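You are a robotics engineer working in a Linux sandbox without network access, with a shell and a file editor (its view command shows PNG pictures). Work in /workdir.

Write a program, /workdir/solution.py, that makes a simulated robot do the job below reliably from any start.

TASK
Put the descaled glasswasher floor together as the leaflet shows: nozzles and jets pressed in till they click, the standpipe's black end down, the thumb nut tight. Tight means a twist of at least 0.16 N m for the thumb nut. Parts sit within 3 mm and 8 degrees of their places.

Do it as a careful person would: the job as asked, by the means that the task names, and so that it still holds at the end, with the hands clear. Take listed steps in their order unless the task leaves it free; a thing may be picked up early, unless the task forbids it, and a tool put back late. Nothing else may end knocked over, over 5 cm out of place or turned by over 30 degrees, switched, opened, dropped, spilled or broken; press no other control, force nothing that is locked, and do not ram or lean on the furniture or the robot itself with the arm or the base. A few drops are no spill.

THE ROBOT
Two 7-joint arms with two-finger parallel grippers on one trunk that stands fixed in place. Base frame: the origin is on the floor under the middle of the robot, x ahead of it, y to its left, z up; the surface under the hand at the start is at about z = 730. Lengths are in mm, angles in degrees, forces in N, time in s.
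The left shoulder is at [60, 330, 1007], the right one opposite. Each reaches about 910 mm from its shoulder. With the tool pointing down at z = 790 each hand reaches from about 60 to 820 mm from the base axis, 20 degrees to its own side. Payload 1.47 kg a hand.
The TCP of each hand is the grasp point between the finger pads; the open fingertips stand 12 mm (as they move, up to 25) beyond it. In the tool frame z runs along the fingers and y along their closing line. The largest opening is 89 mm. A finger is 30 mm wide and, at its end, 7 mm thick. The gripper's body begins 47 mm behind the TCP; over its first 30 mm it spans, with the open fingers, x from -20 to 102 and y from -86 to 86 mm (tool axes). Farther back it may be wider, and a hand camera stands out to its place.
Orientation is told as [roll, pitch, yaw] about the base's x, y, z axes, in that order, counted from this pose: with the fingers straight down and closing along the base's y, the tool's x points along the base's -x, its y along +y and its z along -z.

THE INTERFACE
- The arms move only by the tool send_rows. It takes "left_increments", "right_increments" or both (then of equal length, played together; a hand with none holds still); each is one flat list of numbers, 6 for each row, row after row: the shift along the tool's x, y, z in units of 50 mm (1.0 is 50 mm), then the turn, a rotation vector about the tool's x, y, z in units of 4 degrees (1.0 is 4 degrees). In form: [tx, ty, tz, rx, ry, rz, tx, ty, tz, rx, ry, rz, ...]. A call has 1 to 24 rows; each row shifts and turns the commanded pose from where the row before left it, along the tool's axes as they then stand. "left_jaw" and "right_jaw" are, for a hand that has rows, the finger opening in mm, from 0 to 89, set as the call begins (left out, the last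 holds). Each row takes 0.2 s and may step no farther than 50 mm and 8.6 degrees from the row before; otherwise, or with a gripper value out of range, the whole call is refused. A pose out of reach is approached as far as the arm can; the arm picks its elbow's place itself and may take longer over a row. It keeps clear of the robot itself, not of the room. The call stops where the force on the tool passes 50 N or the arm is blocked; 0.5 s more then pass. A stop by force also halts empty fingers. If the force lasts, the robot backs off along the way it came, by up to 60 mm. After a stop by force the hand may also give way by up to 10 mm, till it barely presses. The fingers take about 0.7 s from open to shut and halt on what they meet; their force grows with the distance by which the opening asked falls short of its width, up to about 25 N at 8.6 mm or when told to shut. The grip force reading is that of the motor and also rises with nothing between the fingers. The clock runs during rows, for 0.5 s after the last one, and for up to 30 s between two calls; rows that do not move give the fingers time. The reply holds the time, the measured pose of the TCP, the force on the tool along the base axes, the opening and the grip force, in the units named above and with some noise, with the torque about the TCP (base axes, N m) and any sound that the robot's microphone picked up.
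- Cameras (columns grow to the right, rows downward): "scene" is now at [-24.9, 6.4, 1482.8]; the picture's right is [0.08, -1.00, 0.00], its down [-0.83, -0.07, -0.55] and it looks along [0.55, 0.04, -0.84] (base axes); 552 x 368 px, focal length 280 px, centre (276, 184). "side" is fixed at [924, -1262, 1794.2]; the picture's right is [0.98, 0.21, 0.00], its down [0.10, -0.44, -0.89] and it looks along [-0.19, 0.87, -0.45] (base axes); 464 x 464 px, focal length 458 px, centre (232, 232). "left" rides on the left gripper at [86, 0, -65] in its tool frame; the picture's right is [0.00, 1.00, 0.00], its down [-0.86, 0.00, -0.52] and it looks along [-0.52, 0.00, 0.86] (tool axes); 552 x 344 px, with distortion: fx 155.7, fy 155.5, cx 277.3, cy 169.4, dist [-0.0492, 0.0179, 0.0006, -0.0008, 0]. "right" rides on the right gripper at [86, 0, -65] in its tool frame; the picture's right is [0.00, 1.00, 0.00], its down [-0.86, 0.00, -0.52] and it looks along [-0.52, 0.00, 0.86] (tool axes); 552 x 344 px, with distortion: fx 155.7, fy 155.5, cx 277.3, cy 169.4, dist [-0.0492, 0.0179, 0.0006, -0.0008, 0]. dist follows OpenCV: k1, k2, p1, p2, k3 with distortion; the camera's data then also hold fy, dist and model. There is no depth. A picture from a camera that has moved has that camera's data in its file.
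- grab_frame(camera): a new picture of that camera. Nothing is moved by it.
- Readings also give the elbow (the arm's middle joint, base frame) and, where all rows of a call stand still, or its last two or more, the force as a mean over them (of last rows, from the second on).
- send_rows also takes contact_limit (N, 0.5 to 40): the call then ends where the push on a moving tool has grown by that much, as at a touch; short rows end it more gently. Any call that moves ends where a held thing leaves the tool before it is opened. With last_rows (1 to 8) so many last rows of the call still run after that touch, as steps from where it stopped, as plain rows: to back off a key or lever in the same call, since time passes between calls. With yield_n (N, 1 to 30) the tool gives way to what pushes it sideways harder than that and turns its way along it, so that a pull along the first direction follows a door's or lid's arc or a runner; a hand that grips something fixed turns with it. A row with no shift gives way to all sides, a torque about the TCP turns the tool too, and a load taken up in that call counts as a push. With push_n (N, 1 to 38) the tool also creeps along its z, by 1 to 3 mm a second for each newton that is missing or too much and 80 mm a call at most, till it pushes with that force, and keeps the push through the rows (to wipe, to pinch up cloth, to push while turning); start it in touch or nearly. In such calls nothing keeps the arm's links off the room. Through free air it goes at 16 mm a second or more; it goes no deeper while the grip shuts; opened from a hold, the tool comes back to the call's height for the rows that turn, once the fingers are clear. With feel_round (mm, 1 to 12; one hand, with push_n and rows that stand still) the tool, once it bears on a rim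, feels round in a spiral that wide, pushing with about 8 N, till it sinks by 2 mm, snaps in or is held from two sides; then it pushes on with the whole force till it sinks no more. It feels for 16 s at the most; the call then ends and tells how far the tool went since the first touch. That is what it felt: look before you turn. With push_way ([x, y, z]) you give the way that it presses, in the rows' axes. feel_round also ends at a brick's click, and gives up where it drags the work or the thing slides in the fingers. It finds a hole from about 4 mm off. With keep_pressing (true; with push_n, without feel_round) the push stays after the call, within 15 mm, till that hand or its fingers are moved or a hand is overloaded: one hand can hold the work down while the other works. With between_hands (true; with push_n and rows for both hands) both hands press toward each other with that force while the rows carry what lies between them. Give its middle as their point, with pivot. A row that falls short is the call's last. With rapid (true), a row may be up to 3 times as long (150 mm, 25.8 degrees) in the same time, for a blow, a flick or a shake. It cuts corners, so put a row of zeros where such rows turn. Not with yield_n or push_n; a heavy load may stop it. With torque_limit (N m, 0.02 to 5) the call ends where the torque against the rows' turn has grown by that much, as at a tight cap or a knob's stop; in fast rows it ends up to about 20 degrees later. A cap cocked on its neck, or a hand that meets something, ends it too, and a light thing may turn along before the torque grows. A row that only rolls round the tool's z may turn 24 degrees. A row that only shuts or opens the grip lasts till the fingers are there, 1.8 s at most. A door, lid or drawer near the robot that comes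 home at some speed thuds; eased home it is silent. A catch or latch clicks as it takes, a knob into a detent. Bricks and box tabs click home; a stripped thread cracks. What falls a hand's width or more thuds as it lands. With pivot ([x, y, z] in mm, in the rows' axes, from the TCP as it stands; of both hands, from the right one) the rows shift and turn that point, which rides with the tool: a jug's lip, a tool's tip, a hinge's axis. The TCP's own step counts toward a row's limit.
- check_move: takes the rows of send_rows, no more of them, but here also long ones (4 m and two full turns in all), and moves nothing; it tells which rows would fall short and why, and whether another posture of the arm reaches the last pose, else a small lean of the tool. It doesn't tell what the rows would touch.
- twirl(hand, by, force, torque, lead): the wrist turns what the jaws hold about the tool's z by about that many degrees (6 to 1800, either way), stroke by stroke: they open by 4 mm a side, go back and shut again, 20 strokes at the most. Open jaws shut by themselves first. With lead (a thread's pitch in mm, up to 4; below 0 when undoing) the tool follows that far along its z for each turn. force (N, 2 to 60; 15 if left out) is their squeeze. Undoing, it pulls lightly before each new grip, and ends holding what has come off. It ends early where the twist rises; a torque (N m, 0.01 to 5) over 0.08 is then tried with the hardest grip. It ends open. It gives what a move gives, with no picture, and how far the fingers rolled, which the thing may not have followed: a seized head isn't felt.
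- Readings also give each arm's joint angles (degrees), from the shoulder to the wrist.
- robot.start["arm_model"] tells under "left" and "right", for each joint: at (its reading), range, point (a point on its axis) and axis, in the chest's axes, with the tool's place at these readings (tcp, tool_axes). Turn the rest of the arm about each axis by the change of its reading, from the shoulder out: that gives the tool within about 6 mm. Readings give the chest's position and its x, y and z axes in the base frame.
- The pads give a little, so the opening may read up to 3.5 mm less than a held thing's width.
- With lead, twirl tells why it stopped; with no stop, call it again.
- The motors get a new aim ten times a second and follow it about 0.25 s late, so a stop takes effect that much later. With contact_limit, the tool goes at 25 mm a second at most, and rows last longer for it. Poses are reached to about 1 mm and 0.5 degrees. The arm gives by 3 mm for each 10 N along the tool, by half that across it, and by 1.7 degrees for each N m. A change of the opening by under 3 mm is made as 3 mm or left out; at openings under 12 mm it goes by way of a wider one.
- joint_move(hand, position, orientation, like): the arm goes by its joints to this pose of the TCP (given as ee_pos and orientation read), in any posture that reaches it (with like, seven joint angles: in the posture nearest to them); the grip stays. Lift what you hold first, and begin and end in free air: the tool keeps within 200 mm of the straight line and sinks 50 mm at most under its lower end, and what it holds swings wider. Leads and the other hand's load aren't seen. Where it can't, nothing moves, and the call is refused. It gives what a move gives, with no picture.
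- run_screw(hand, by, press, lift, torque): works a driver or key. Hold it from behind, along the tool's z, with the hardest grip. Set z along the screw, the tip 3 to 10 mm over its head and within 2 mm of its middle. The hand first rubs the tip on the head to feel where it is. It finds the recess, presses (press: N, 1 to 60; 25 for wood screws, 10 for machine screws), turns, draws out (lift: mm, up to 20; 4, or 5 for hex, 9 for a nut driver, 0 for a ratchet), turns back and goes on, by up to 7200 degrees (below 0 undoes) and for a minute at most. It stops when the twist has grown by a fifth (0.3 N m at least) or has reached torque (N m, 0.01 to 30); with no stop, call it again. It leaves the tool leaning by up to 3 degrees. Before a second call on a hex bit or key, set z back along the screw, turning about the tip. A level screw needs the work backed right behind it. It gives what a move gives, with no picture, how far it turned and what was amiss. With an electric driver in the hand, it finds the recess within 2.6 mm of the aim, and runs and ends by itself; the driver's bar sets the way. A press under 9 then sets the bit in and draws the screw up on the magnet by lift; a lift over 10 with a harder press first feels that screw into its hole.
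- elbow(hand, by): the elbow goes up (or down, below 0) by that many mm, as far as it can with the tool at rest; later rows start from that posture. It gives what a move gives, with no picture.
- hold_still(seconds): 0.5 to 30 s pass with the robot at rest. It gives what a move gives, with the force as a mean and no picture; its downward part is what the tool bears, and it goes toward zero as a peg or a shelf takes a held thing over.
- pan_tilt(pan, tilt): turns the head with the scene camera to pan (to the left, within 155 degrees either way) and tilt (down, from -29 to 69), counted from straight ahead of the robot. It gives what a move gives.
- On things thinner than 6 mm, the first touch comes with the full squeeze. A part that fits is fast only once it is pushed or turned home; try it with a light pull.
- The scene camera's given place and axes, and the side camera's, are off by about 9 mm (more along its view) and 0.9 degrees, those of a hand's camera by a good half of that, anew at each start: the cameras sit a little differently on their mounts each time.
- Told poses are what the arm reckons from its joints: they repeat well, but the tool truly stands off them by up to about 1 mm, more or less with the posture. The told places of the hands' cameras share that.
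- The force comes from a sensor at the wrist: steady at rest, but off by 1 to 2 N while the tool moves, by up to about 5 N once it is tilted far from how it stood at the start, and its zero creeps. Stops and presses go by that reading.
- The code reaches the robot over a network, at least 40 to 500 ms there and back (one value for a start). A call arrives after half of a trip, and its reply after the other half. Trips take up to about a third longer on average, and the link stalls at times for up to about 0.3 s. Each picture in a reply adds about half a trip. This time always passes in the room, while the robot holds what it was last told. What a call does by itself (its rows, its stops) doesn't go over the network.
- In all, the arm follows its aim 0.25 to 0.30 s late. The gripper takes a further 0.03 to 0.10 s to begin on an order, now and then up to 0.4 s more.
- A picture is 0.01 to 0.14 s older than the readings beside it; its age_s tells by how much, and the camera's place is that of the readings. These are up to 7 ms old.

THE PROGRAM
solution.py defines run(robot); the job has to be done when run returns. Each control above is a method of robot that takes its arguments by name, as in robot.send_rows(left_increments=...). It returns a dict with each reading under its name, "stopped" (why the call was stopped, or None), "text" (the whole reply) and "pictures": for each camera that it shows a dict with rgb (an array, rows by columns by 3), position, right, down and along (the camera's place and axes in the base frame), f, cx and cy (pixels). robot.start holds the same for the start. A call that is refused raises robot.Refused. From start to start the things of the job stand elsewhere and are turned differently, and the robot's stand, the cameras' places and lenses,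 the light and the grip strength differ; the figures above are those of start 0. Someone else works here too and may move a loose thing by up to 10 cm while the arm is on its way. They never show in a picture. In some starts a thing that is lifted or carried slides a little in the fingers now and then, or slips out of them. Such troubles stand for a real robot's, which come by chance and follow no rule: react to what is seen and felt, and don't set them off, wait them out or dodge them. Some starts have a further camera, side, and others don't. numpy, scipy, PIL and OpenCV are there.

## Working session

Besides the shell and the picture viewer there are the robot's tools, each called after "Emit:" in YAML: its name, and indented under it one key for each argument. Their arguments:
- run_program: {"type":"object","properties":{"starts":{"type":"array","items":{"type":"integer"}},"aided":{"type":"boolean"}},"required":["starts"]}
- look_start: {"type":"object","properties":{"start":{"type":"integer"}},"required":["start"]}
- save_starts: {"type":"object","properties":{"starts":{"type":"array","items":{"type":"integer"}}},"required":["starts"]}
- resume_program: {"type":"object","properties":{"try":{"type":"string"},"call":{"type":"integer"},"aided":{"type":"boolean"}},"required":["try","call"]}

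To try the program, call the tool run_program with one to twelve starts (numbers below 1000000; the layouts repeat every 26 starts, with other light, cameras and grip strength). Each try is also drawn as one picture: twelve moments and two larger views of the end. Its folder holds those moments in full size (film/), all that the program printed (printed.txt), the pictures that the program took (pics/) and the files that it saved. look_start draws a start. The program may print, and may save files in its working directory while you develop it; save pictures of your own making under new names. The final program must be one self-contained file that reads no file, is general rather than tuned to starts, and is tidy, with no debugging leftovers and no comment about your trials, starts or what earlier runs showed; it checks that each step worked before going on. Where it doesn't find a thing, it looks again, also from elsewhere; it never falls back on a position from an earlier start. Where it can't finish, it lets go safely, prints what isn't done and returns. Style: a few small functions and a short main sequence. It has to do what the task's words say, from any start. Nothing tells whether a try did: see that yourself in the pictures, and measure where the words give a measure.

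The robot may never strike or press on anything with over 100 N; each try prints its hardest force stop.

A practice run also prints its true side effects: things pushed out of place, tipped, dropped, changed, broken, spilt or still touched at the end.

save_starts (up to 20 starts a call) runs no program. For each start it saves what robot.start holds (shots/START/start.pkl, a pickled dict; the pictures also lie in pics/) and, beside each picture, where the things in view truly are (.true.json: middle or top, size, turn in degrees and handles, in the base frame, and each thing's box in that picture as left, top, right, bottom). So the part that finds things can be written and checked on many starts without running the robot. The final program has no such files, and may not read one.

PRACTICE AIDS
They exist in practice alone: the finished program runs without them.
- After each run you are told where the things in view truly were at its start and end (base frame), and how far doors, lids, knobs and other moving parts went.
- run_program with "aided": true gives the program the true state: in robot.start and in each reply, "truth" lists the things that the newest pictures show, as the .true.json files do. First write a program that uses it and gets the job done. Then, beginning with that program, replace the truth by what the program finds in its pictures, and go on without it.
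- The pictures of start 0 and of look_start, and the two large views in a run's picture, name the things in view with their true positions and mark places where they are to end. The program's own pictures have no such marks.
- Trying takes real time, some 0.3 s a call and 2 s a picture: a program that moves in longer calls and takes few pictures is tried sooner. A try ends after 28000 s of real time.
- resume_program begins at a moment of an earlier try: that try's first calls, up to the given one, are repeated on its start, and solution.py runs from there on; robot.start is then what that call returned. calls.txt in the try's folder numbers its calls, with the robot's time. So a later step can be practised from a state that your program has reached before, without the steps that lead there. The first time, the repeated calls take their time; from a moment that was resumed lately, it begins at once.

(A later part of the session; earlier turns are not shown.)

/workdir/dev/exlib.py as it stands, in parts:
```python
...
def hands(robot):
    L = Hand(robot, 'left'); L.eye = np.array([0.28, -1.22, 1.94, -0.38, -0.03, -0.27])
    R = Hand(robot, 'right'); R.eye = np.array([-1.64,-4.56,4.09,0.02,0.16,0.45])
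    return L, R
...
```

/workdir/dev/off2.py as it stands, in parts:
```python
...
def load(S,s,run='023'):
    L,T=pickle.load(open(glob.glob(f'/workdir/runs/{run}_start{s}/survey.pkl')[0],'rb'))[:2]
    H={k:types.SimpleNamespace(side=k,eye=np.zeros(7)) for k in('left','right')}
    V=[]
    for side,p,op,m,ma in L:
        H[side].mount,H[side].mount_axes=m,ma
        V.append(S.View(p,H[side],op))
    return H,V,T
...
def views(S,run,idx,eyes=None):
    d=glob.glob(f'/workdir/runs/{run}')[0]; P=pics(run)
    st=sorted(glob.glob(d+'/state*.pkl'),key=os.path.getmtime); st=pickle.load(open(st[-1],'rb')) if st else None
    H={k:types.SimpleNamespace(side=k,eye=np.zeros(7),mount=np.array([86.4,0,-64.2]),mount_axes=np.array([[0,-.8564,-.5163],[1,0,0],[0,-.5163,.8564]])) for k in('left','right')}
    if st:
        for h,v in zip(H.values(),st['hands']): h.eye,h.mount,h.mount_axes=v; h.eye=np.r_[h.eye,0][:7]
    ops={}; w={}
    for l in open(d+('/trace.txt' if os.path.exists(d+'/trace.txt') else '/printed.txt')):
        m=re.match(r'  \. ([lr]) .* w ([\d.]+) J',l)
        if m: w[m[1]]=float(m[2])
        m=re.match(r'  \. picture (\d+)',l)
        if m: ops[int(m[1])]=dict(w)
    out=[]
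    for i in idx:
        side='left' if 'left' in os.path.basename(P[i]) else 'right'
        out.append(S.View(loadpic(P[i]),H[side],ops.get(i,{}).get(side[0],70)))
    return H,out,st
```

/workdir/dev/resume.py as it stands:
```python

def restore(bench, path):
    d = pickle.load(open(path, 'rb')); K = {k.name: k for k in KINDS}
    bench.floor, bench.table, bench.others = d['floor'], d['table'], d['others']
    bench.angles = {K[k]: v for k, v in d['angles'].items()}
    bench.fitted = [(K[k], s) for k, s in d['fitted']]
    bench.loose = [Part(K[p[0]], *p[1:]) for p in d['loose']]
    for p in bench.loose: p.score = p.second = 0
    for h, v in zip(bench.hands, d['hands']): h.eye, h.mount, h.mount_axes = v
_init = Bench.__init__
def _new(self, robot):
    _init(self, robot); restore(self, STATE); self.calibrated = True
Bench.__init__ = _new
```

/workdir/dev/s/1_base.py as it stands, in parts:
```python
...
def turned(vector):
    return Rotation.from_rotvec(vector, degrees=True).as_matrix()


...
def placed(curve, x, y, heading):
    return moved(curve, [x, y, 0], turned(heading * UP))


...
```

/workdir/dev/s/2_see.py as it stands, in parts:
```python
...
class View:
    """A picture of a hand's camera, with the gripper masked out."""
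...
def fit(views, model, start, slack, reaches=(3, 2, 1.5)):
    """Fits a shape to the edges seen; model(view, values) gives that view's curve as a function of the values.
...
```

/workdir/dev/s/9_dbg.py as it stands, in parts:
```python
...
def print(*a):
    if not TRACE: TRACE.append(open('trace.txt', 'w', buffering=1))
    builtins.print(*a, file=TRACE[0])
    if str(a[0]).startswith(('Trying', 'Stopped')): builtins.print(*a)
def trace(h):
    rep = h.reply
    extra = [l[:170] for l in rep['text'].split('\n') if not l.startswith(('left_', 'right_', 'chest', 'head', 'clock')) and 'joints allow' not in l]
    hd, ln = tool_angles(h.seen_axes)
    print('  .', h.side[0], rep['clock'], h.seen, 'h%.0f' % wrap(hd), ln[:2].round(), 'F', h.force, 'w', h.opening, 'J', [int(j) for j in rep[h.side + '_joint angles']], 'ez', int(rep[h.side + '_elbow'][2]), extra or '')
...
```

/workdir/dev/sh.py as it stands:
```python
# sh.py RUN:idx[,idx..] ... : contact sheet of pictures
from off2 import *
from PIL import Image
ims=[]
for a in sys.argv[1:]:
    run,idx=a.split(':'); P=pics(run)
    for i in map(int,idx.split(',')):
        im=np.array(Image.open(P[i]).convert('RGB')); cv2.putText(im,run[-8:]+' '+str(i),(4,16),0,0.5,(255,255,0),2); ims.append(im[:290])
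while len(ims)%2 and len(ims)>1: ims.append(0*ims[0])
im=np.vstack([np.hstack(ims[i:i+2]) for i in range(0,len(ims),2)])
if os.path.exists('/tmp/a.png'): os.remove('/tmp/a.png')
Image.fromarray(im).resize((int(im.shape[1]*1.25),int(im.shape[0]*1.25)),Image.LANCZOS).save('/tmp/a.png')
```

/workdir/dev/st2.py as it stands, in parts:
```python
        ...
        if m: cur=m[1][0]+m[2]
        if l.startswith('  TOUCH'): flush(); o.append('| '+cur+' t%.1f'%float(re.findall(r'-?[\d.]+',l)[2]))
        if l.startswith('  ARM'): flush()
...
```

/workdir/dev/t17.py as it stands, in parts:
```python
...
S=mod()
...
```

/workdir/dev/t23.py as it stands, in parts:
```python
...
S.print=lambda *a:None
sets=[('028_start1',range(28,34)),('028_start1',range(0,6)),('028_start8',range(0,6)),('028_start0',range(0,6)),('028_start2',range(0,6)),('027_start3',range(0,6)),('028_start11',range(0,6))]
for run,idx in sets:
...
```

Emit:
run_program:
  starts: [30,32,35,12,13,14,15,16,17,18,19,20]

```text
start 30: the program ran to its end; ended at 895 s after 434 calls; force stops 0; side effects: none; picture: runs/029_start30/film.png
truly, at the start (base frame, mm): glasswasher floor middle [550.0, -40.0, 799.0], turned -89.0 degrees; filter cup middle [623.0, -343.0, 750.0], turned 109.0 degrees; strainer lid middle [726.0, -505.0, 741.0], turned 150.0 degrees; filter cup middle [569.0, -260.0, 750.0], turned 9.0 degrees; strainer lid middle [519.0, -521.0, 741.0], turned -102.0 degrees; standpipe middle [791.0, -425.0, 759.0], turned 8.0 degrees; bearing bush middle [441.0, -265.0, 737.0], turned 180.0 degrees; wash arm middle [536.0, 159.0, 739.0], turned 1.0 degrees; spacer middle [471.0, -422.0, 737.0], turned 119.0 degrees; rinse arm middle [565.0, 233.0, 738.0], turned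 0.0 degrees; thrust washer middle [588.0, -414.0, 734.0], turned 12.0 degrees; wash nozzle middle [401.0, 276.0, 740.0], turned -114.0 degrees; wash nozzle middle [366.0, 54.0, 740.0], turned -33.0 degrees; wash nozzle middle [742.0, -14.0, 740.0], turned -71.0 degrees; wash nozzle middle [761.0, 398.0, 740.0], turned -61.0 degrees; rinse jet middle [807.0, 382.0, 737.0], turned -26.0 degrees
truly, at the end (base frame, mm): glasswasher floor middle [550.0, -40.0, 799.0], turned -89.0 degrees; filter cup middle [462.0, 57.0, 757.0], turned 153.0 degrees; strainer lid middle [468.0, -143.0, 781.0], turned -165.0 degrees; filter cup middle [468.0, -142.0, 757.0], turned 24.0 degrees; strainer lid middle [462.0, 56.0, 781.0], turned -27.0 degrees; standpipe middle [637.0, -129.0, 766.0], turned 24.0 degrees; bearing bush middle [550.0, -41.0, 792.0], turned -166.0 degrees; wash arm middle [551.0, -40.0, 809.0], turned -110.0 degrees; spacer middle [471.0, -422.0, 737.0], turned 119.0 degrees; rinse arm middle [565.0, 233.0, 738.0], turned 0.0 degrees; thrust washer middle [588.0, -414.0, 734.0], turned 12.0 degrees; wash nozzle middle [401.0, 276.0, 740.0], turned -114.0 degrees; wash nozzle middle [366.0, 55.0, 740.0], turned -33.0 degrees; thumb nut middle [435.0, -533.0, 738.0], turned 0.0 degrees; nozzle holder middle [560.0, 335.0, 737.0], turned -90.0 degrees; player front shell middle [425.0, 746.0, 737.0], turned 0.0 degrees
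Trying again: the nozzle is not where it was
Trying again: it is not clear how the nozzle rests
Trying again: the nozzle is not where it was
Trying again: the fingers missed the nozzle
Trying again: the fingers missed the nozzle
Trying again: the fingers missed the nozzle
Stopped, as the nozzle gave too much trouble. Not fitted: nozzle, nozzle, nozzle, nozzle, spacer, rinse arm, jet, jet, jet, jet, washer, thumb nut

start 32: the program ran to its end; ended at 1304 s after 791 calls; force stops 0; side effects: none; picture: runs/029_start32/film.png
truly, at the start (base frame, mm): glasswasher floor middle [503.0, 5.0, 799.0], turned 3.0 degrees; filter cup middle [492.0, -470.0, 750.0], turned 176.0 degrees; strainer lid middle [440.0, -342.0, 741.0], turned 145.0 degrees; filter cup middle [649.0, -256.0, 750.0], turned 133.0 degrees; strainer lid middle [729.0, -385.0, 741.0], turned -150.0 degrees; standpipe middle [453.0, -234.0, 759.0], turned 59.0 degrees; bearing bush middle [375.0, -245.0, 737.0], turned -156.0 degrees; wash arm middle [544.0, 206.0, 739.0], turned 6.0 degrees; spacer middle [666.0, -185.0, 737.0], turned -177.0 degrees; rinse arm middle [509.0, 278.0, 738.0], turned 0.0 degrees; thrust washer middle [356.0, -364.0, 734.0], turned -50.0 degrees; wash nozzle middle [452.0, 470.0, 740.0], turned 66.0 degrees; wash nozzle middle [721.0, 458.0, 740.0], turned 179.0 degrees; wash nozzle middle [499.0, 322.0, 740.0], turned -82.0 degrees; wash nozzle middle [502.0, 502.0, 740.0], turned 101.0 degrees; rinse jet middle [328.0, 412.0, 737.0], turned -153.0 degrees
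truly, at the end (base frame, mm): glasswasher floor middle [503.0, 4.0, 799.0], turned 2.0 degrees; filter cup middle [606.0, -78.0, 757.0], turned -138.0 degrees; strainer lid middle [607.0, -78.0, 781.0], turned 175.0 degrees; filter cup middle [407.0, -85.0, 757.0], turned 164.0 degrees; strainer lid middle [407.0, -85.0, 781.0], turned -121.0 degrees; standpipe middle [588.0, 93.0, 766.0], turned 90.0 degrees; bearing bush middle [503.0, 3.0, 792.0], turned -122.0 degrees; wash arm middle [503.0, 3.0, 809.0], turned -68.0 degrees; spacer middle [666.0, -185.0, 737.0], turned -177.0 degrees; rinse arm middle [509.0, 278.0, 738.0], turned 0.0 degrees; thrust washer middle [356.0, -364.0, 734.0], turned -50.0 degrees; wash nozzle middle [460.0, 110.0, 816.0], turned -174.0 degrees; wash nozzle middle [499.0, 322.0, 740.0], turned -82.0 degrees; wash nozzle middle [546.0, -103.0, 816.0], turned 109.0 degrees; rinse jet middle [328.0, 412.0, 737.0], turned -153.0 degrees; rinse jet middle [361.0, 208.0, 737.0], turned -34.0 degrees
Trying again: the standpipe does not go down
Trying again: the nozzle is not where it was
Trying again: the nozzle is not where it was
Trying again: the nozzle does not click in
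Trying again: the nozzle is not where it was
Trying again: the nozzle is not where it was
Trying again: the nozzle is not where it was
Trying again: the nozzle slipped out of the fingers
Trying again: the fingers met something at the nozzle
Stopped, as the nozzle gave too much trouble. Not fitted: nozzle, nozzle, spacer, rinse arm, jet, jet, jet, jet, washer, thumb nut

start 35: the program ran to its end; ended at 2150 s after 1164 calls; force stops 0; side effects: none; picture: runs/029_start35/film.png
truly, at the start (base frame, mm): glasswasher floor middle [692.0, -94.0, 799.0], turned 0.0 degrees; filter cup middle [494.0, -194.0, 750.0], turned -175.0 degrees; strainer lid middle [621.0, -302.0, 741.0], turned -78.0 degrees; filter cup middle [810.0, -307.0, 750.0], turned -116.0 degrees; strainer lid middle [525.0, -475.0, 741.0], turned -163.0 degrees; standpipe middle [595.0, -392.0, 759.0], turned -45.0 degrees; bearing bush middle [657.0, -391.0, 737.0], turned -165.0 degrees; wash arm middle [663.0, 107.0, 739.0], turned -174.0 degrees; spacer middle [545.0, -274.0, 737.0], turned 29.0 degrees; rinse arm middle [665.0, 233.0, 738.0], turned 0.0 degrees; thrust washer middle [691.0, -292.0, 734.0], turned 117.0 degrees; wash nozzle middle [833.0, 384.0, 740.0], turned -47.0 degrees; wash nozzle middle [665.0, 509.0, 740.0], turned -129.0 degrees; wash nozzle middle [857.0, 228.0, 740.0], turned 30.0 degrees; wash nozzle middle [622.0, 187.0, 740.0], turned 4.0 degrees; rinse jet middle [488.0, 359.0, 737.0], turned 13.0 degrees
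truly, at the end (base frame, mm): glasswasher floor middle [692.0, -94.0, 799.0], turned 0.0 degrees; filter cup middle [591.0, -178.0, 757.0], turned -177.0 degrees; strainer lid middle [791.0, -179.0, 781.0], turned -64.0 degrees; filter cup middle [791.0, -179.0, 757.0], turned -100.0 degrees; strainer lid middle [591.0, -177.0, 781.0], turned -133.0 degrees; standpipe middle [782.0, -10.0, 766.0], turned -15.0 degrees; bearing bush middle [692.0, -94.0, 792.0], turned -151.0 degrees; wash arm middle [692.0, -94.0, 809.0], turned -178.0 degrees; spacer middle [691.0, -94.0, 825.0], turned -6.0 degrees; rinse arm middle [692.0, -94.0, 840.0], turned -90.0 degrees; thrust washer middle [692.0, -94.0, 853.0], turned 102.0 degrees; wash nozzle middle [752.0, -92.0, 816.0], turned -137.0 degrees; wash nozzle middle [807.0, -90.0, 816.0], turned 126.0 degrees; wash nozzle middle [632.0, -96.0, 816.0], turned -115.0 degrees; wash nozzle middle [577.0, -97.0, 816.0], turned -129.0 degrees; rinse jet middle [692.0, -39.0, 847.0], turned 99.0 degrees
Trying again: the nozzle does not click in
Trying again: the jet does not click in
Trying again: the fingers missed the jet

start 12: the program ran to its end; ended at 1418 s after 740 calls; force stops 0; side effects: none; picture: runs/029_start12/film.png
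truly, at the start (base frame, mm): glasswasher floor middle [558.0, 61.0, 799.0], turned -87.0 degrees; filter cup middle [480.0, -205.0, 750.0], turned -58.0 degrees; strainer lid middle [574.0, -191.0, 741.0], turned -88.0 degrees; filter cup middle [533.0, -350.0, 750.0], turned 161.0 degrees; strainer lid middle [443.0, -389.0, 741.0], turned -4.0 degrees; standpipe middle [421.0, -292.0, 759.0], turned -126.0 degrees; bearing bush middle [682.0, -274.0, 737.0], turned -105.0 degrees; wash arm middle [555.0, 265.0, 739.0], turned 2.0 degrees; spacer middle [813.0, -377.0, 737.0], turned 171.0 degrees; rinse arm middle [543.0, 355.0, 738.0], turned 1.0 degrees; thrust washer middle [401.0, -199.0, 734.0], turned -105.0 degrees; wash nozzle middle [739.0, 496.0, 740.0], turned 112.0 degrees; wash nozzle middle [372.0, 380.0, 740.0], turned 89.0 degrees; wash nozzle middle [722.0, 439.0, 740.0], turned 34.0 degrees; wash nozzle middle [769.0, 439.0, 740.0], turned 142.0 degrees; rinse jet middle [580.0, 526.0, 737.0], turned 63.0 degrees
truly, at the end (base frame, mm): glasswasher floor middle [557.0, 60.0, 799.0], turned -87.0 degrees; filter cup middle [477.0, -44.0, 757.0], turned -44.0 degrees; strainer lid middle [478.0, -44.0, 781.0], turned -73.0 degrees; filter cup middle [466.0, 156.0, 757.0], turned -153.0 degrees; strainer lid middle [467.0, 156.0, 781.0], turned 56.0 degrees; standpipe middle [646.0, -24.0, 766.0], turned -105.0 degrees; bearing bush middle [557.0, 60.0, 792.0], turned -61.0 degrees; wash arm middle [557.0, 60.0, 809.0], turned -85.0 degrees; spacer middle [557.0, 61.0, 825.0], turned -155.0 degrees; rinse arm middle [557.0, 61.0, 840.0], turned 3.0 degrees; thrust washer middle [557.0, 61.0, 853.0], turned -75.0 degrees; wash nozzle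 middle [566.0, -54.0, 816.0], turned 103.0 degrees; wash nozzle middle [561.0, 0.0, 816.0], turned 94.0 degrees; wash nozzle middle [547.0, 175.0, 816.0], turned 25.0 degrees; wash nozzle middle [552.0, 120.0, 816.0], turned 132.0 degrees; rinse jet middle [445.0, 55.0, 847.0], turned -169.0 degrees

start 13: the program ran to its end; ended at 1471 s after 871 calls; force stops 0; side effects: none; picture: runs/029_start13/film.png
truly, at the start (base frame, mm): glasswasher floor middle [583.0, -165.0, 799.0], turned -87.0 degrees; filter cup middle [482.0, -604.0, 750.0], turned -165.0 degrees; strainer lid middle [506.0, -497.0, 741.0], turned -28.0 degrees; filter cup middle [681.0, -394.0, 750.0], turned -93.0 degrees; strainer lid middle [597.0, -552.0, 741.0], turned -45.0 degrees; standpipe middle [846.0, -570.0, 759.0], turned -77.0 degrees; bearing bush middle [757.0, -375.0, 737.0], turned -123.0 degrees; wash arm middle [583.0, 56.0, 739.0], turned -9.0 degrees; spacer middle [582.0, -448.0, 737.0], turned 76.0 degrees; rinse arm middle [615.0, 133.0, 738.0], turned 0.0 degrees; thrust washer middle [600.0, -365.0, 734.0], turned 162.0 degrees; wash nozzle middle [475.0, 208.0, 740.0], turned 15.0 degrees; wash nozzle middle [463.0, 293.0, 740.0], turned 113.0 degrees; wash nozzle middle [432.0, 197.0, 740.0], turned -58.0 degrees; wash nozzle middle [824.0, 62.0, 740.0], turned 142.0 degrees; rinse jet middle [734.0, 339.0, 737.0], turned -153.0 degrees
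truly, at the end (base frame, mm): glasswasher floor middle [646.0, -156.0, 799.0], turned -88.0 degrees; filter cup middle [557.0, -59.0, 757.0], turned -105.0 degrees; strainer lid middle [557.0, -58.0, 781.0], turned 17.0 degrees; filter cup middle [563.0, -259.0, 757.0], turned -80.0 degrees; strainer lid middle [563.0, -258.0, 781.0], turned -5.0 degrees; standpipe middle [734.0, -243.0, 766.0], turned -62.0 degrees; bearing bush middle [646.0, -156.0, 792.0], turned -108.0 degrees; wash arm middle [645.0, -156.0, 809.0], turned 91.0 degrees; rinse arm middle [646.0, -157.0, 840.0], turned 2.0 degrees; rinse jet middle [591.0, -159.0, 847.0], turned -172.0 degrees; rinse jet middle [534.0, -161.0, 847.0], turned -175.0 degrees; rinse jet middle [701.0, -155.0, 847.0], turned -176.0 degrees; thumb nut middle [646.0, -156.0, 866.0], turned 122.0 degrees; player front shell middle [475.0, 646.0, 737.0], turned 0.0 degrees; nozzle holder middle [610.0, 235.0, 737.0], turned -90.0 degrees
Trying again: it is not clear how the jet rests
Trying again: the fingers missed the jet

start 14: the program ran to its end; ended at 1443 s after 790 calls; force stops 0; side effects: none; picture: runs/029_start14/film.png
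truly, at the start (base frame, mm): glasswasher floor middle [557.0, 58.0, 799.0], turned 171.0 degrees; filter cup middle [682.0, -175.0, 750.0], turned -41.0 degrees; strainer lid middle [516.0, -159.0, 741.0], turned -7.0 degrees; filter cup middle [427.0, -189.0, 750.0], turned -61.0 degrees; strainer lid middle [465.0, -307.0, 741.0], turned 137.0 degrees; standpipe middle [337.0, -300.0, 759.0], turned -63.0 degrees; bearing bush middle [439.0, -396.0, 737.0], turned -148.0 degrees; wash arm middle [337.0, 83.0, 739.0], turned -87.0 degrees; spacer middle [704.0, -329.0, 737.0], turned 53.0 degrees; rinse arm middle [416.0, 280.0, 738.0], turned -2.0 degrees; thrust washer middle [530.0, -234.0, 734.0], turned 111.0 degrees; wash nozzle middle [593.0, 252.0, 740.0], turned -158.0 degrees; wash nozzle middle [314.0, 329.0, 740.0], turned 28.0 degrees; wash nozzle middle [573.0, 338.0, 740.0], turned -76.0 degrees; wash nozzle middle [424.0, 342.0, 740.0], turned -137.0 degrees; rinse jet middle [615.0, 386.0, 737.0], turned 129.0 degrees
truly, at the end (base frame, mm): glasswasher floor middle [557.0, 58.0, 799.0], turned 171.0 degrees; filter cup middle [670.0, 126.0, 757.0], turned -26.0 degrees; strainer lid middle [670.0, 126.0, 781.0], turned 8.0 degrees; filter cup middle [471.0, 157.0, 757.0], turned -31.0 degrees; strainer lid middle [471.0, 157.0, 781.0], turned -179.0 degrees; standpipe middle [455.0, -11.0, 766.0], turned -21.0 degrees; bearing bush middle [557.0, 58.0, 792.0], turned -90.0 degrees; wash arm middle [557.0, 58.0, 809.0], turned -10.0 degrees; spacer middle [557.0, 58.0, 825.0], turned 107.0 degrees; rinse arm middle [557.0, 58.0, 840.0], turned -98.0 degrees; thrust washer middle [557.0, 58.0, 853.0], turned -172.0 degrees; wash nozzle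 middle [671.0, 39.0, 816.0], turned -62.0 degrees; wash nozzle middle [617.0, 48.0, 816.0], turned -12.0 degrees; wash nozzle middle [444.0, 78.0, 816.0], turned 5.0 degrees; wash nozzle middle [498.0, 68.0, 816.0], turned -57.0 degrees; rinse jet middle [564.0, 112.0, 847.0], turned 103.0 degrees
Trying again: the fingers missed the jet

start 15: the program ran to its end; ended at 1345 s after 826 calls; force stops 0; side effects: none; picture: runs/029_start15/film.png
truly, at the start (base frame, mm): glasswasher floor middle [662.0, -72.0, 799.0], turned -177.0 degrees; filter cup middle [822.0, -388.0, 750.0], turned -37.0 degrees; strainer lid middle [492.0, -375.0, 741.0], turned 92.0 degrees; filter cup middle [641.0, -270.0, 750.0], turned -26.0 degrees; strainer lid middle [572.0, -366.0, 741.0], turned -87.0 degrees; standpipe middle [650.0, -368.0, 759.0], turned 65.0 degrees; bearing bush middle [654.0, -470.0, 737.0], turned -53.0 degrees; wash arm middle [628.0, 144.0, 739.0], turned 3.0 degrees; spacer middle [764.0, -282.0, 737.0], turned 68.0 degrees; rinse arm middle [587.0, 247.0, 738.0], turned -174.0 degrees; thrust washer middle [561.0, -459.0, 734.0], turned -50.0 degrees; wash nozzle middle [611.0, 442.0, 740.0], turned 109.0 degrees; wash nozzle middle [440.0, 162.0, 740.0], turned 154.0 degrees; wash nozzle middle [569.0, 421.0, 740.0], turned -96.0 degrees; wash nozzle middle [510.0, 458.0, 740.0], turned 24.0 degrees; rinse jet middle [439.0, -96.0, 737.0], turned -137.0 degrees
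truly, at the end (base frame, mm): glasswasher floor middle [662.0, -72.0, 799.0], turned -177.0 degrees; filter cup middle [757.0, 20.0, 757.0], turned -13.0 degrees; strainer lid middle [757.0, 20.0, 781.0], turned 167.0 degrees; filter cup middle [557.0, 8.0, 757.0], turned 5.0 degrees; strainer lid middle [557.0, 8.0, 781.0], turned -57.0 degrees; standpipe middle [578.0, -162.0, 766.0], turned 82.0 degrees; wash arm middle [662.0, -71.0, 809.0], turned 2.0 degrees; rinse arm middle [662.0, -71.0, 840.0], turned 93.0 degrees; thrust washer middle [662.0, -71.0, 853.0], turned -21.0 degrees; wash nozzle middle [722.0, -69.0, 816.0], turned 2.0 degrees; wash nozzle middle [547.0, -75.0, 816.0], turned 22.0 degrees; wash nozzle middle [602.0, -73.0, 816.0], turned 161.0 degrees; wash nozzle middle [777.0, -67.0, 816.0], turned -80.0 degrees; rinse jet middle [669.0, -183.0, 847.0], turned 90.0 degrees; rinse jet middle [659.0, -16.0, 847.0], turned 133.0 degrees; rinse jet middle [665.0, -126.0, 847.0], turned 65.0 degrees
Trying again: the nozzle is not where it was

start 16: the program ran to its end; ended at 1571 s after 890 calls; force stops 0; side effects: none; picture: runs/029_start16/film.png
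truly, at the start (base frame, mm): glasswasher floor middle [635.0, -82.0, 799.0], turned -91.0 degrees; filter cup middle [620.0, -400.0, 750.0], turned 176.0 degrees; strainer lid middle [540.0, -464.0, 741.0], turned 154.0 degrees; filter cup middle [713.0, -414.0, 750.0], turned -13.0 degrees; strainer lid middle [570.0, -562.0, 741.0], turned 79.0 degrees; standpipe middle [749.0, -523.0, 759.0], turned 143.0 degrees; bearing bush middle [783.0, -268.0, 737.0], turned 85.0 degrees; wash arm middle [674.0, 118.0, 739.0], turned 1.0 degrees; spacer middle [515.0, -338.0, 737.0], turned 41.0 degrees; rinse arm middle [665.0, 183.0, 738.0], turned 0.0 degrees; thrust washer middle [836.0, -165.0, 734.0], turned 27.0 degrees; wash nozzle middle [654.0, 226.0, 740.0], turned 129.0 degrees; wash nozzle middle [491.0, 308.0, 740.0], turned -31.0 degrees; wash nozzle middle [792.0, 377.0, 740.0], turned 131.0 degrees; rinse jet middle [502.0, 129.0, 737.0], turned 136.0 degrees; rinse jet middle [564.0, 425.0, 737.0], turned -160.0 degrees
truly, at the end (base frame, mm): glasswasher floor middle [635.0, -82.0, 799.0], turned -91.0 degrees; filter cup middle [548.0, -181.0, 757.0], turned -169.0 degrees; strainer lid middle [548.0, -181.0, 781.0], turned -176.0 degrees; filter cup middle [551.0, 19.0, 757.0], turned 15.0 degrees; strainer lid middle [550.0, 19.0, 781.0], turned 138.0 degrees; standpipe middle [718.0, -174.0, 766.0], turned 180.0 degrees; bearing bush middle [635.0, -82.0, 792.0], turned 128.0 degrees; wash arm middle [635.0, -82.0, 809.0], turned -89.0 degrees; spacer middle [634.0, -82.0, 825.0], turned 73.0 degrees; rinse arm middle [635.0, -83.0, 840.0], turned -1.0 degrees; thrust washer middle [635.0, -82.0, 853.0], turned 40.0 degrees; wash nozzle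 middle [636.0, -142.0, 816.0], turned -157.0 degrees; wash nozzle middle [637.0, -197.0, 816.0], turned 56.0 degrees; wash nozzle middle [634.0, -22.0, 816.0], turned 132.0 degrees; rinse jet middle [523.0, -81.0, 847.0], turned -176.0 degrees; rinse jet middle [580.0, -82.0, 847.0], turned 173.0 degrees
Trying again: the nozzle is not where it was
Trying again: it is not clear how the jet rests
Trying again: the fingers missed the jet

start 17: the program ran to its end; ended at 797 s after 442 calls; force stops 0; side effects: gw wash is still touched; picture: runs/029_start17/film.png
truly, at the start (base frame, mm): glasswasher floor middle [556.0, 8.0, 799.0], turned -87.0 degrees; filter cup middle [408.0, -264.0, 750.0], turned 98.0 degrees; strainer lid middle [615.0, -224.0, 741.0], turned -38.0 degrees; filter cup middle [695.0, -490.0, 750.0], turned 179.0 degrees; strainer lid middle [642.0, -376.0, 741.0], turned 70.0 degrees; standpipe middle [442.0, -447.0, 759.0], turned -31.0 degrees; bearing bush middle [557.0, -423.0, 737.0], turned 44.0 degrees; wash arm middle [534.0, 226.0, 739.0], turned 0.0 degrees; spacer middle [456.0, -191.0, 737.0], turned -6.0 degrees; rinse arm middle [594.0, 292.0, 738.0], turned 0.0 degrees; thrust washer middle [417.0, -359.0, 734.0], turned 55.0 degrees; wash nozzle middle [734.0, 379.0, 739.0], turned 80.0 degrees; wash nozzle middle [676.0, 460.0, 740.0], turned 59.0 degrees; wash nozzle middle [423.0, 389.0, 740.0], turned 84.0 degrees; wash nozzle middle [514.0, 490.0, 740.0], turned -20.0 degrees; rinse jet middle [620.0, 452.0, 737.0], turned 39.0 degrees
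truly, at the end (base frame, mm): glasswasher floor middle [556.0, 8.0, 799.0], turned -87.0 degrees; filter cup middle [466.0, 105.0, 757.0], turned 129.0 degrees; strainer lid middle [476.0, -95.0, 781.0], turned -21.0 degrees; filter cup middle [475.0, -96.0, 757.0], turned -135.0 degrees; strainer lid middle [466.0, 105.0, 781.0], turned 116.0 degrees; standpipe middle [644.0, -78.0, 766.0], turned 15.0 degrees; bearing bush middle [556.0, 8.0, 792.0], turned 103.0 degrees; wash arm middle [555.0, 7.0, 892.0], turned -90.0 degrees; spacer middle [456.0, -191.0, 737.0], turned -6.0 degrees; rinse arm middle [594.0, 292.0, 738.0], turned 0.0 degrees; thrust washer middle [417.0, -359.0, 734.0], turned 55.0 degrees; wash nozzle middle [676.0, 460.0, 740.0], turned 59.0 degrees; rinse jet middle [385.0, 314.0, 737.0], turned -78.0 degrees; thumb nut middle [512.0, -220.0, 738.0], turned -120.0 degrees; leaflet middle [870.0, -35.0, 863.0], turned -85.0 degrees; nozzle holder middle [566.0, 376.0, 737.0], turned -91.0 degrees
Trying again: the floor plate was not found
Trying again: the floor plate was not found
Trying again: the floor plate was not found
Trying again: the floor plate was not found
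Trying again: the floor plate was not found
Trying again: the floor plate is not where it was
Trying again: there is no room for the wash arm
Trying again: there is no room for the wash arm
Trying again: there is no room for the wash arm
Trying again: there is no room for the wash arm
Trying again: there is no room for the wash arm
Stopped, as the wash arm gave too much trouble. Not fitted: wash arm, nozzle, nozzle, nozzle, nozzle, spacer, rinse arm, jet, jet, jet, jet, washer, thumb nut

start 18: the program ran to its end; ended at 490 s after 245 calls; force stops 0; side effects: gw wash is still touched; picture: runs/029_start18/film.png
truly, at the start (base frame, mm): glasswasher floor middle [538.0, -96.0, 799.0], turned -84.0 degrees; filter cup middle [581.0, -450.0, 750.0], turned 111.0 degrees; strainer lid middle [478.0, -329.0, 741.0], turned -2.0 degrees; filter cup middle [559.0, -567.0, 750.0], turned -141.0 degrees; strainer lid middle [699.0, -394.0, 741.0], turned 170.0 degrees; standpipe middle [456.0, -399.0, 759.0], turned -118.0 degrees; bearing bush middle [730.0, -323.0, 737.0], turned -151.0 degrees; wash arm middle [565.0, 107.0, 739.0], turned 0.0 degrees; spacer middle [471.0, -580.0, 737.0], turned 104.0 degrees; rinse arm middle [516.0, 172.0, 738.0], turned 3.0 degrees; thrust washer middle [379.0, -474.0, 734.0], turned -26.0 degrees; wash nozzle middle [733.0, 333.0, 740.0], turned 77.0 degrees; wash nozzle middle [597.0, 357.0, 740.0], turned -152.0 degrees; wash nozzle middle [540.0, 405.0, 740.0], turned -134.0 degrees; wash nozzle middle [730.0, 394.0, 740.0], turned -23.0 degrees; rinse jet middle [407.0, 234.0, 737.0], turned 116.0 degrees
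truly, at the end (base frame, mm): glasswasher floor middle [590.0, -84.0, 799.0], turned -85.0 degrees; filter cup middle [515.0, -192.0, 757.0], turned 142.0 degrees; strainer lid middle [515.0, -191.0, 781.0], turned 13.0 degrees; filter cup middle [496.0, 8.0, 757.0], turned -64.0 degrees; strainer lid middle [496.0, 9.0, 781.0], turned -145.0 degrees; standpipe middle [683.0, -166.0, 766.0], turned -88.0 degrees; bearing bush middle [590.0, -84.0, 792.0], turned -136.0 degrees; wash arm middle [564.0, 107.0, 887.0], turned 0.0 degrees; spacer middle [471.0, -580.0, 737.0], turned 104.0 degrees; rinse arm middle [516.0, 172.0, 738.0], turned 3.0 degrees; thrust washer middle [379.0, -474.0, 734.0], turned -26.0 degrees; wash nozzle middle [733.0, 333.0, 740.0], turned 77.0 degrees; wash nozzle middle [597.0, 357.0, 740.0], turned -152.0 degrees; wash nozzle middle [540.0, 405.0, 740.0], turned -134.0 degrees; wash nozzle middle [730.0, 394.0, 740.0], turned -23.0 degrees; rinse jet middle [407.0, 234.0, 737.0], turned 116.0 degrees
Trying again: out of reach
Trying again: there is no room for the wash arm
Trying again: there is no room for the wash arm
Trying again: there is no room for the wash arm
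Trying again: there is no room for the wash arm
Trying again: there is no room for the wash arm
Trying again: there is no room for the wash arm
Stopped, as the wash arm gave too much trouble. Not fitted: wash arm, nozzle, nozzle, nozzle, nozzle, spacer, rinse arm, jet, jet, jet, jet, washer, thumb nut

start 19: the program ran to its end; ended at 1256 s after 773 calls; force stops 0; side effects: none; picture: runs/029_start19/film.png
truly, at the start (base frame, mm): glasswasher floor middle [600.0, -96.0, 799.0], turned -92.0 degrees; filter cup middle [826.0, -290.0, 750.0], turned 123.0 degrees; strainer lid middle [669.0, -303.0, 741.0], turned 88.0 degrees; filter cup middle [574.0, -347.0, 750.0], turned 14.0 degrees; strainer lid middle [712.0, -380.0, 741.0], turned 1.0 degrees; standpipe middle [603.0, -553.0, 759.0], turned -160.0 degrees; bearing bush middle [466.0, -297.0, 737.0], turned -41.0 degrees; wash arm middle [623.0, 108.0, 739.0], turned 4.0 degrees; spacer middle [622.0, -457.0, 737.0], turned -17.0 degrees; rinse arm middle [596.0, 177.0, 738.0], turned -2.0 degrees; thrust washer middle [500.0, -454.0, 734.0], turned -55.0 degrees; wash nozzle middle [508.0, 311.0, 740.0], turned -84.0 degrees; wash nozzle middle [689.0, 426.0, 740.0], turned 42.0 degrees; wash nozzle middle [448.0, 123.0, 740.0], turned 39.0 degrees; wash nozzle middle [458.0, 293.0, 740.0], turned 40.0 degrees; rinse jet middle [711.0, 229.0, 737.0], turned -71.0 degrees
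truly, at the end (base frame, mm): glasswasher floor middle [600.0, -96.0, 799.0], turned -92.0 degrees; filter cup middle [518.0, 6.0, 757.0], turned 154.0 degrees; strainer lid middle [511.0, -193.0, 781.0], turned 103.0 degrees; filter cup middle [512.0, -193.0, 757.0], turned 30.0 degrees; strainer lid middle [518.0, 6.0, 781.0], turned 31.0 degrees; standpipe middle [682.0, -188.0, 766.0], turned -122.0 degrees; bearing bush middle [599.0, -95.0, 792.0], turned -16.0 degrees; wash arm middle [600.0, -95.0, 809.0], turned 87.0 degrees; spacer middle [599.0, -95.0, 825.0], turned 12.0 degrees; rinse arm middle [600.0, -96.0, 840.0], turned -3.0 degrees; thrust washer middle [600.0, -96.0, 853.0], turned -26.0 degrees; wash nozzle middle [602.0, -35.0, 816.0], turned -88.0 degrees; wash nozzle middle [597.0, -155.0, 816.0], turned 26.0 degrees; wash nozzle middle [595.0, -210.0, 816.0], turned -6.0 degrees; rinse jet middle [655.0, -99.0, 847.0], turned -171.0 degrees; rinse jet middle [545.0, -94.0, 847.0], turned -156.0 degrees

start 20: the program ran to its end; ended at 1395 s after 778 calls; force stops 0; side effects: none; picture: runs/029_start20/film.png
truly, at the start (base frame, mm): glasswasher floor middle [630.0, -101.0, 799.0], turned -89.0 degrees; filter cup middle [394.0, -191.0, 750.0], turned 48.0 degrees; strainer lid middle [414.0, -315.0, 741.0], turned -39.0 degrees; filter cup middle [590.0, -466.0, 750.0], turned -177.0 degrees; strainer lid middle [474.0, -521.0, 741.0], turned 16.0 degrees; standpipe middle [404.0, -433.0, 759.0], turned -162.0 degrees; bearing bush middle [494.0, -348.0, 737.0], turned 15.0 degrees; wash arm middle [563.0, 100.0, 739.0], turned -1.0 degrees; spacer middle [745.0, -305.0, 737.0], turned -121.0 degrees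; rinse arm middle [715.0, 167.0, 738.0], turned 177.0 degrees; thrust washer middle [643.0, -606.0, 734.0], turned 69.0 degrees; wash nozzle middle [722.0, 253.0, 740.0], turned -49.0 degrees; wash nozzle middle [756.0, 115.0, 740.0], turned 37.0 degrees; wash nozzle middle [402.0, 246.0, 740.0], turned -3.0 degrees; wash nozzle middle [489.0, 187.0, 740.0], turned 118.0 degrees; rinse jet middle [402.0, -47.0, 737.0], turned 87.0 degrees
truly, at the end (base frame, mm): glasswasher floor middle [630.0, -101.0, 799.0], turned -89.0 degrees; filter cup middle [543.0, -3.0, 757.0], turned 63.0 degrees; strainer lid middle [543.0, -3.0, 781.0], turned -9.0 degrees; filter cup middle [546.0, -202.0, 757.0], turned -147.0 degrees; strainer lid middle [546.0, -201.0, 781.0], turned 61.0 degrees; standpipe middle [716.0, -190.0, 766.0], turned -99.0 degrees; bearing bush middle [630.0, -101.0, 792.0], turned 29.0 degrees; wash arm middle [630.0, -101.0, 809.0], turned 91.0 degrees; rinse arm middle [630.0, -101.0, 840.0], turned -179.0 degrees; thrust washer middle [630.0, -100.0, 853.0], turned 102.0 degrees; wash nozzle middle [630.0, -41.0, 816.0], turned -48.0 degrees; wash nozzle middle [631.0, -216.0, 816.0], turned 68.0 degrees; wash nozzle middle [631.0, -161.0, 816.0], turned 89.0 degrees; rinse jet middle [518.0, -103.0, 847.0], turned -174.0 degrees; rinse jet middle [575.0, -102.0, 847.0], turned 176.0 degrees; rinse jet middle [685.0, -100.0, 847.0], turned -166.0 degrees
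```

```bash
cd /workdir/dev; for s in 30 32 35 12 13 14 15 16 17 18 19 20; do echo $s $(grep -E "^CAL" ../runs/029_start$s/trace.txt | tail -1| tr -s ' '); done; echo; grep -E "^(CAL|REFLOOR|  FLOOR|LEAF)" ../runs/029_start17/trace.txt | tr -s ' ' | cut -c1-220; python3 sh.py 029_start17:6,7,8,9,10,11,12,13
```

```text
30 CAL [551.02 -40.1 271.41 3.48 -1.3 -1.47 0.08 0.32 0.32 0.12 1.46 -0.77 10.57 -0.08 0.48 -0.41 0.27] [0.95 0.89 0.94 0.93 0.46 0.59 0.97 0.89] [0.62 0.25 0.83 0.18]
32 CAL [502.77 5. 2.74 -3.42 -1.4 -2.16 0.28 0.75 -0.15 0.08 1.49 -2.9 -7.6 -0.11 -0.38 -0.03 0.09] [0.89 0.78 0.87 0.82 0.88 0.89 0.92 0.9 ] [0.87 0.31 0.65 0.3 ]
35 CAL [691.45 -93.97 -0.27 6.31 -0.29 -2.07 -0.4 -0.18 -0.02 0.1 2.89 -1.15 -2.27 0.17 -0.67 -0.41 0.15] [0.92 0.94 0.96 0.87 0.97 0.9 0.9 0.91] [0.92 0.25 0.72 0.26]
12 CAL [557.97 61.26 273.36 0.48 -1.66 -3.6 0.06 0.43 0.3 0.04 8.74 3.96 -1.2 0.43 -0.37 -0.06 0.13] [0.91 0.97 0.9 0.86 0.84 0.9 0.94 0.91] [0.68 0.27 0.9 0.25]
13 CAL [ 646.35 -156.67 271.87 -7.35 0.82 -6.66 -0.74 0.48 -0.28 0.01 1.46 -2.74 -2.41 0.15 -0.25 -0.5 0.13] [0.94 0.93 0.94 0.86 0.72 0.94 0.98 0.89] [0.68 0.26 0.9 0.27]
14 CAL [557.18 58.27 170.99 3.76 4.98 8.49 0.15 -0.28 -0.2 0.2 -6.35 -5.44 9.52 -0.6 0.04 -0.14 0.18] [0.86 0.88 0.88 0.88 0.83 0.86 0.99 0.92] [0.89 0.23 0.66 0.25]
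15 CAL [662.07 -71.79 183.36 0.61 5.8 2.78 -0.07 -0.02 -0.37 -0.01 -6.68 1.65 5.89 0.04 0.12 0.02 0.09] [0.7 0.89 0.93 0.93 0.84 0.87 0.93 0.92] [0.67 0.3 0.88 0.31]
16 CAL [633.93 -82.5 269.28 4.57 -2.64 -1.62 0.24 0.23 0.66 0.18 -2.4 3.5 0.21 0. 0.03 -0.09 0.06] [0.49 0.94 0.35 0.46 0.84 0.93 0.93 0.91] [0.56 0.26 0.73 0.25]
17 CAL [555.15 7.39 272.49 2.21 -0.45 -6.78 0.14 0.51 -0.26 -0. 2.59 -1.7 -0.63 0.66 0.25 -0.12 0.02] [0.68 0.48 0.49 0.38 0.84 0.91 1. 0.93] [0.59 0.27 0.71 0.26]
18 CAL [589.58 -83.56 275.44 4.54 3.28 -1.02 0.01 0.69 -0.22 0.15 1.28 2.08 -8.87 0.18 0.3 -0.36 0.14] [0.94 0.88 0.9 0.93 0.77 0.92 0.94 0.86] [0.69 0.23 0.89 0.26]
19 CAL [599.89 -96.14 268.38 9.42 0.89 -7.42 -0.02 0.43 0.04 0.2 2.11 -5.09 10.01 -0.39 -0.38 0.05 0.02] [0.86 0.93 0.94 0.87 0.86 0.64 0.95 0.94] [0.42 0.33 0.87 0.31]
20 CAL [ 630.81 -101.1 271.07 -4.99 0.56 0.93 0.44 -0.02 -0.29 -0.02 -3.39 2.95 -2.44 -0.59 0.04 0.5 0.16] [0.71 0.89 0.91 0.9 0.82 0.86 0.93 0.89] [0.64 0.24 0.86 0.25]

LEAF [772. -48. 3.5] 0.46
CAL [557.22 8.02 272.61 6.25 -3.14 -11.03 -0.38 -0.26 -0.68 0.17 1.04 -2.62 -1.11 0.69 0.21 -0.31 0.01] [0.92 0.94 0.84 0.8 0.37 0.24 0.99 0.91] [0.57 0.23 0.75 0.22]
LEAF [772. -46. 3.5] 0.31
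CAL [555.06 7.39 272.5 0.94 1.31 -6.58 0.47 0.79 -0.23 -0.09 2.53 -1.85 -0.54 0.63 0.26 -0.12 0.03] [0.71 0.53 0.5 0.3 0.86 0.92 1. 0.95] [0.6 0.29 0.72 0.26]
LEAF [772. -38. 3.5] 0.3
CAL [557.37 8.03 272.59 6.09 -3.24 -11.07 -0.37 -0.25 -0.67 0.23 0.59 -2.77 -1.01 0.69 0.26 -0.23 0.02] [0.88 0.92 0.86 0.77 0.38 0.24 0.98 0.95] [0.57 0.27 0.75 0.29]
LEAF [768. -48. 2.] 0.31
CAL [557.18 7.99 272.58 5.9 -2.86 -11.05 -0.32 -0.19 -0.62 0.21 0.63 -2.7 -0.9 0.7 0.28 -0.27 0.04] [0.86 0.92 0.83 0.83 0.38 0.25 0.98 0.89] [0.55 0.32 0.74 0.29]
LEAF [772. -50. 6.5] 0.39
CAL [555.14 7.34 272.52 5.86 -1.85 -10.04 -0.52 -0.34 -0.63 0.01 2.32 -2. -0.39 0.61 0.27 -0.11 0.01] [0.94 0.94 0.13 0.09 0.87 0.93 1. 0.92] [0.59 0.28 0.73 0.2 ]
LEAF [770. -44. 3.5] 0.32
CAL [555.15 7.39 272.49 2.21 -0.45 -6.78 0.14 0.51 -0.26 -0. 2.59 -1.7 -0.63 0.66 0.25 -0.12 0.02] [0.68 0.48 0.49 0.38 0.84 0.91 1. 0.93] [0.59 0.27 0.71 0.26]
LEAF [774. -44. 5.] 0.53
 FLOOR [-0.05 0.2 -0.04] [0.82]
 FLOOR [ 0.18 -0.75 -0.07] [0.97]
 FLOOR [ 0.15 -0.72 -0.04] [0.76]
 FLOOR [-0.27 -0.77 0.09] [0.94]
 FLOOR [ 0.23 -0.9 0.02] [0.8]
 FLOOR [-0.12 -0.44 0.11] [0.84]
 FLOOR [0.89 2.85 0.73] [0.44]
```

View /tmp/a.png

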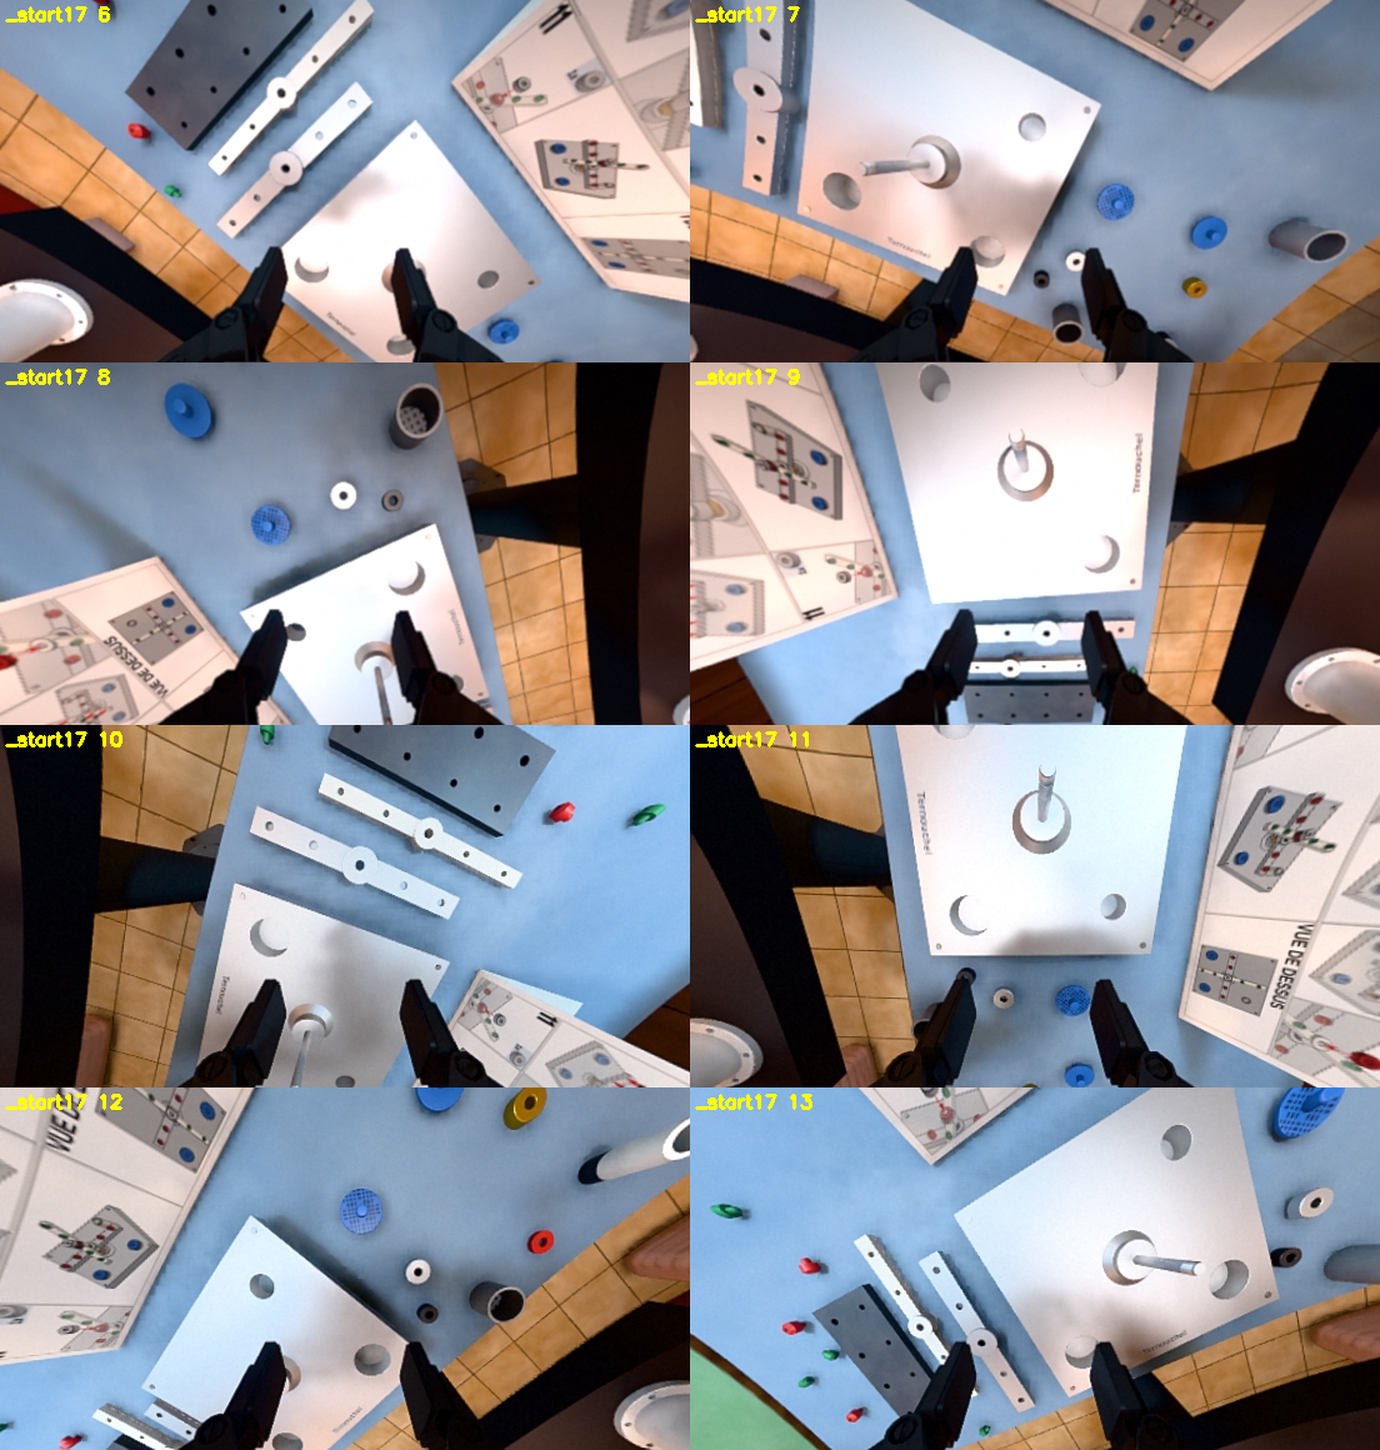

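```bash
cd /workdir/dev; cat > t24.py <<'P'
from t17 import *
S.print=lambda *a:None
def cam(self):
    e=self.hand.eye
    return self.told + e[7:10] + self.told_axes @ e[:3], self.told_axes @ S.turned(e[3:6])
S.View.camera=cam
def cal(V,hands,floor,off):
    def model(view,_):
        def shape(v):
            view.hand.eye=v[3:].reshape(2,10)[hands.index(view.hand)]
            return S.placed(S.FLOOR,*v[:3])
        return shape
    slack=np.r_[20,20,10,[3,3,6,.4,.4,.4,.3,*off]*2]
    return S.fit(V,model,np.r_[floor,np.zeros(20)],slack,(8,5,3,2,1.5,1.5))
class Hd: pass
for run in ['029_start%d'%s for s in(17,16,30,19,15,12)]+['028_start1']:
    H,V,st=views(S,run,range(6,14)); hands=[]
    for k in('left','right'):
        h=Hd(); h.__dict__=dict(H[k].__dict__); hands.append(h)
        for v in V:
            if v.hand is H[k]: v.hand=h
    fl=[l for l in open(glob.glob(f'/workdir/runs/{run}')[0]+('/trace.txt' if run[2]=='9' else '/printed.txt')) if l.startswith('CAL')][0]
    floor=np.array(re.findall(r'-?[\d.]+',fl)[:3],float)+[2,-2,0.5]
    for off in ([1e-3]*3,[.5,.5,.3]):
        v,f=cal(V,hands,floor,off); print(run,v[:3],'L',v[3:9],v[10:13],'R',v[13:19],v[20:23],f)
P
python3 t24.py | tr -s ' '
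```

```text
Traceback (most recent call last):
  File "/workdir/dev/t24.py", line 17, in <module>
    H,V,st=views(S,run,range(6,14)); hands=[]
           ~~~~~^^^^^^^^^^^^^^^^^^^
  File "/workdir/dev/off2.py", line 34, in views
    out.append(S.View(loadpic(P[i]),H[side],ops.get(i,{}).get(side[0],70)))
               ~~~~~~^^^^^^^^^^^^^^^^^^^^^^^^^^^^^^^^^^^^^^^^^^^^^^^^^^^^^
  File "sol", line 185, in __init__
  File "sol", line 197, in mask_gripper
  File "sol", line 200, in hide
  File "sol", line 209, in pixel
  File "/workdir/dev/t24.py", line 5, in cam
    return self.told + e[7:10] + self.told_axes @ e[:3], self.told_axes @ S.turned(e[3:6])
           ~~~~~~~~~~^~~~~~~~~
ValueError: operands could not be broadcast together with shapes (3,) (0,) 
```

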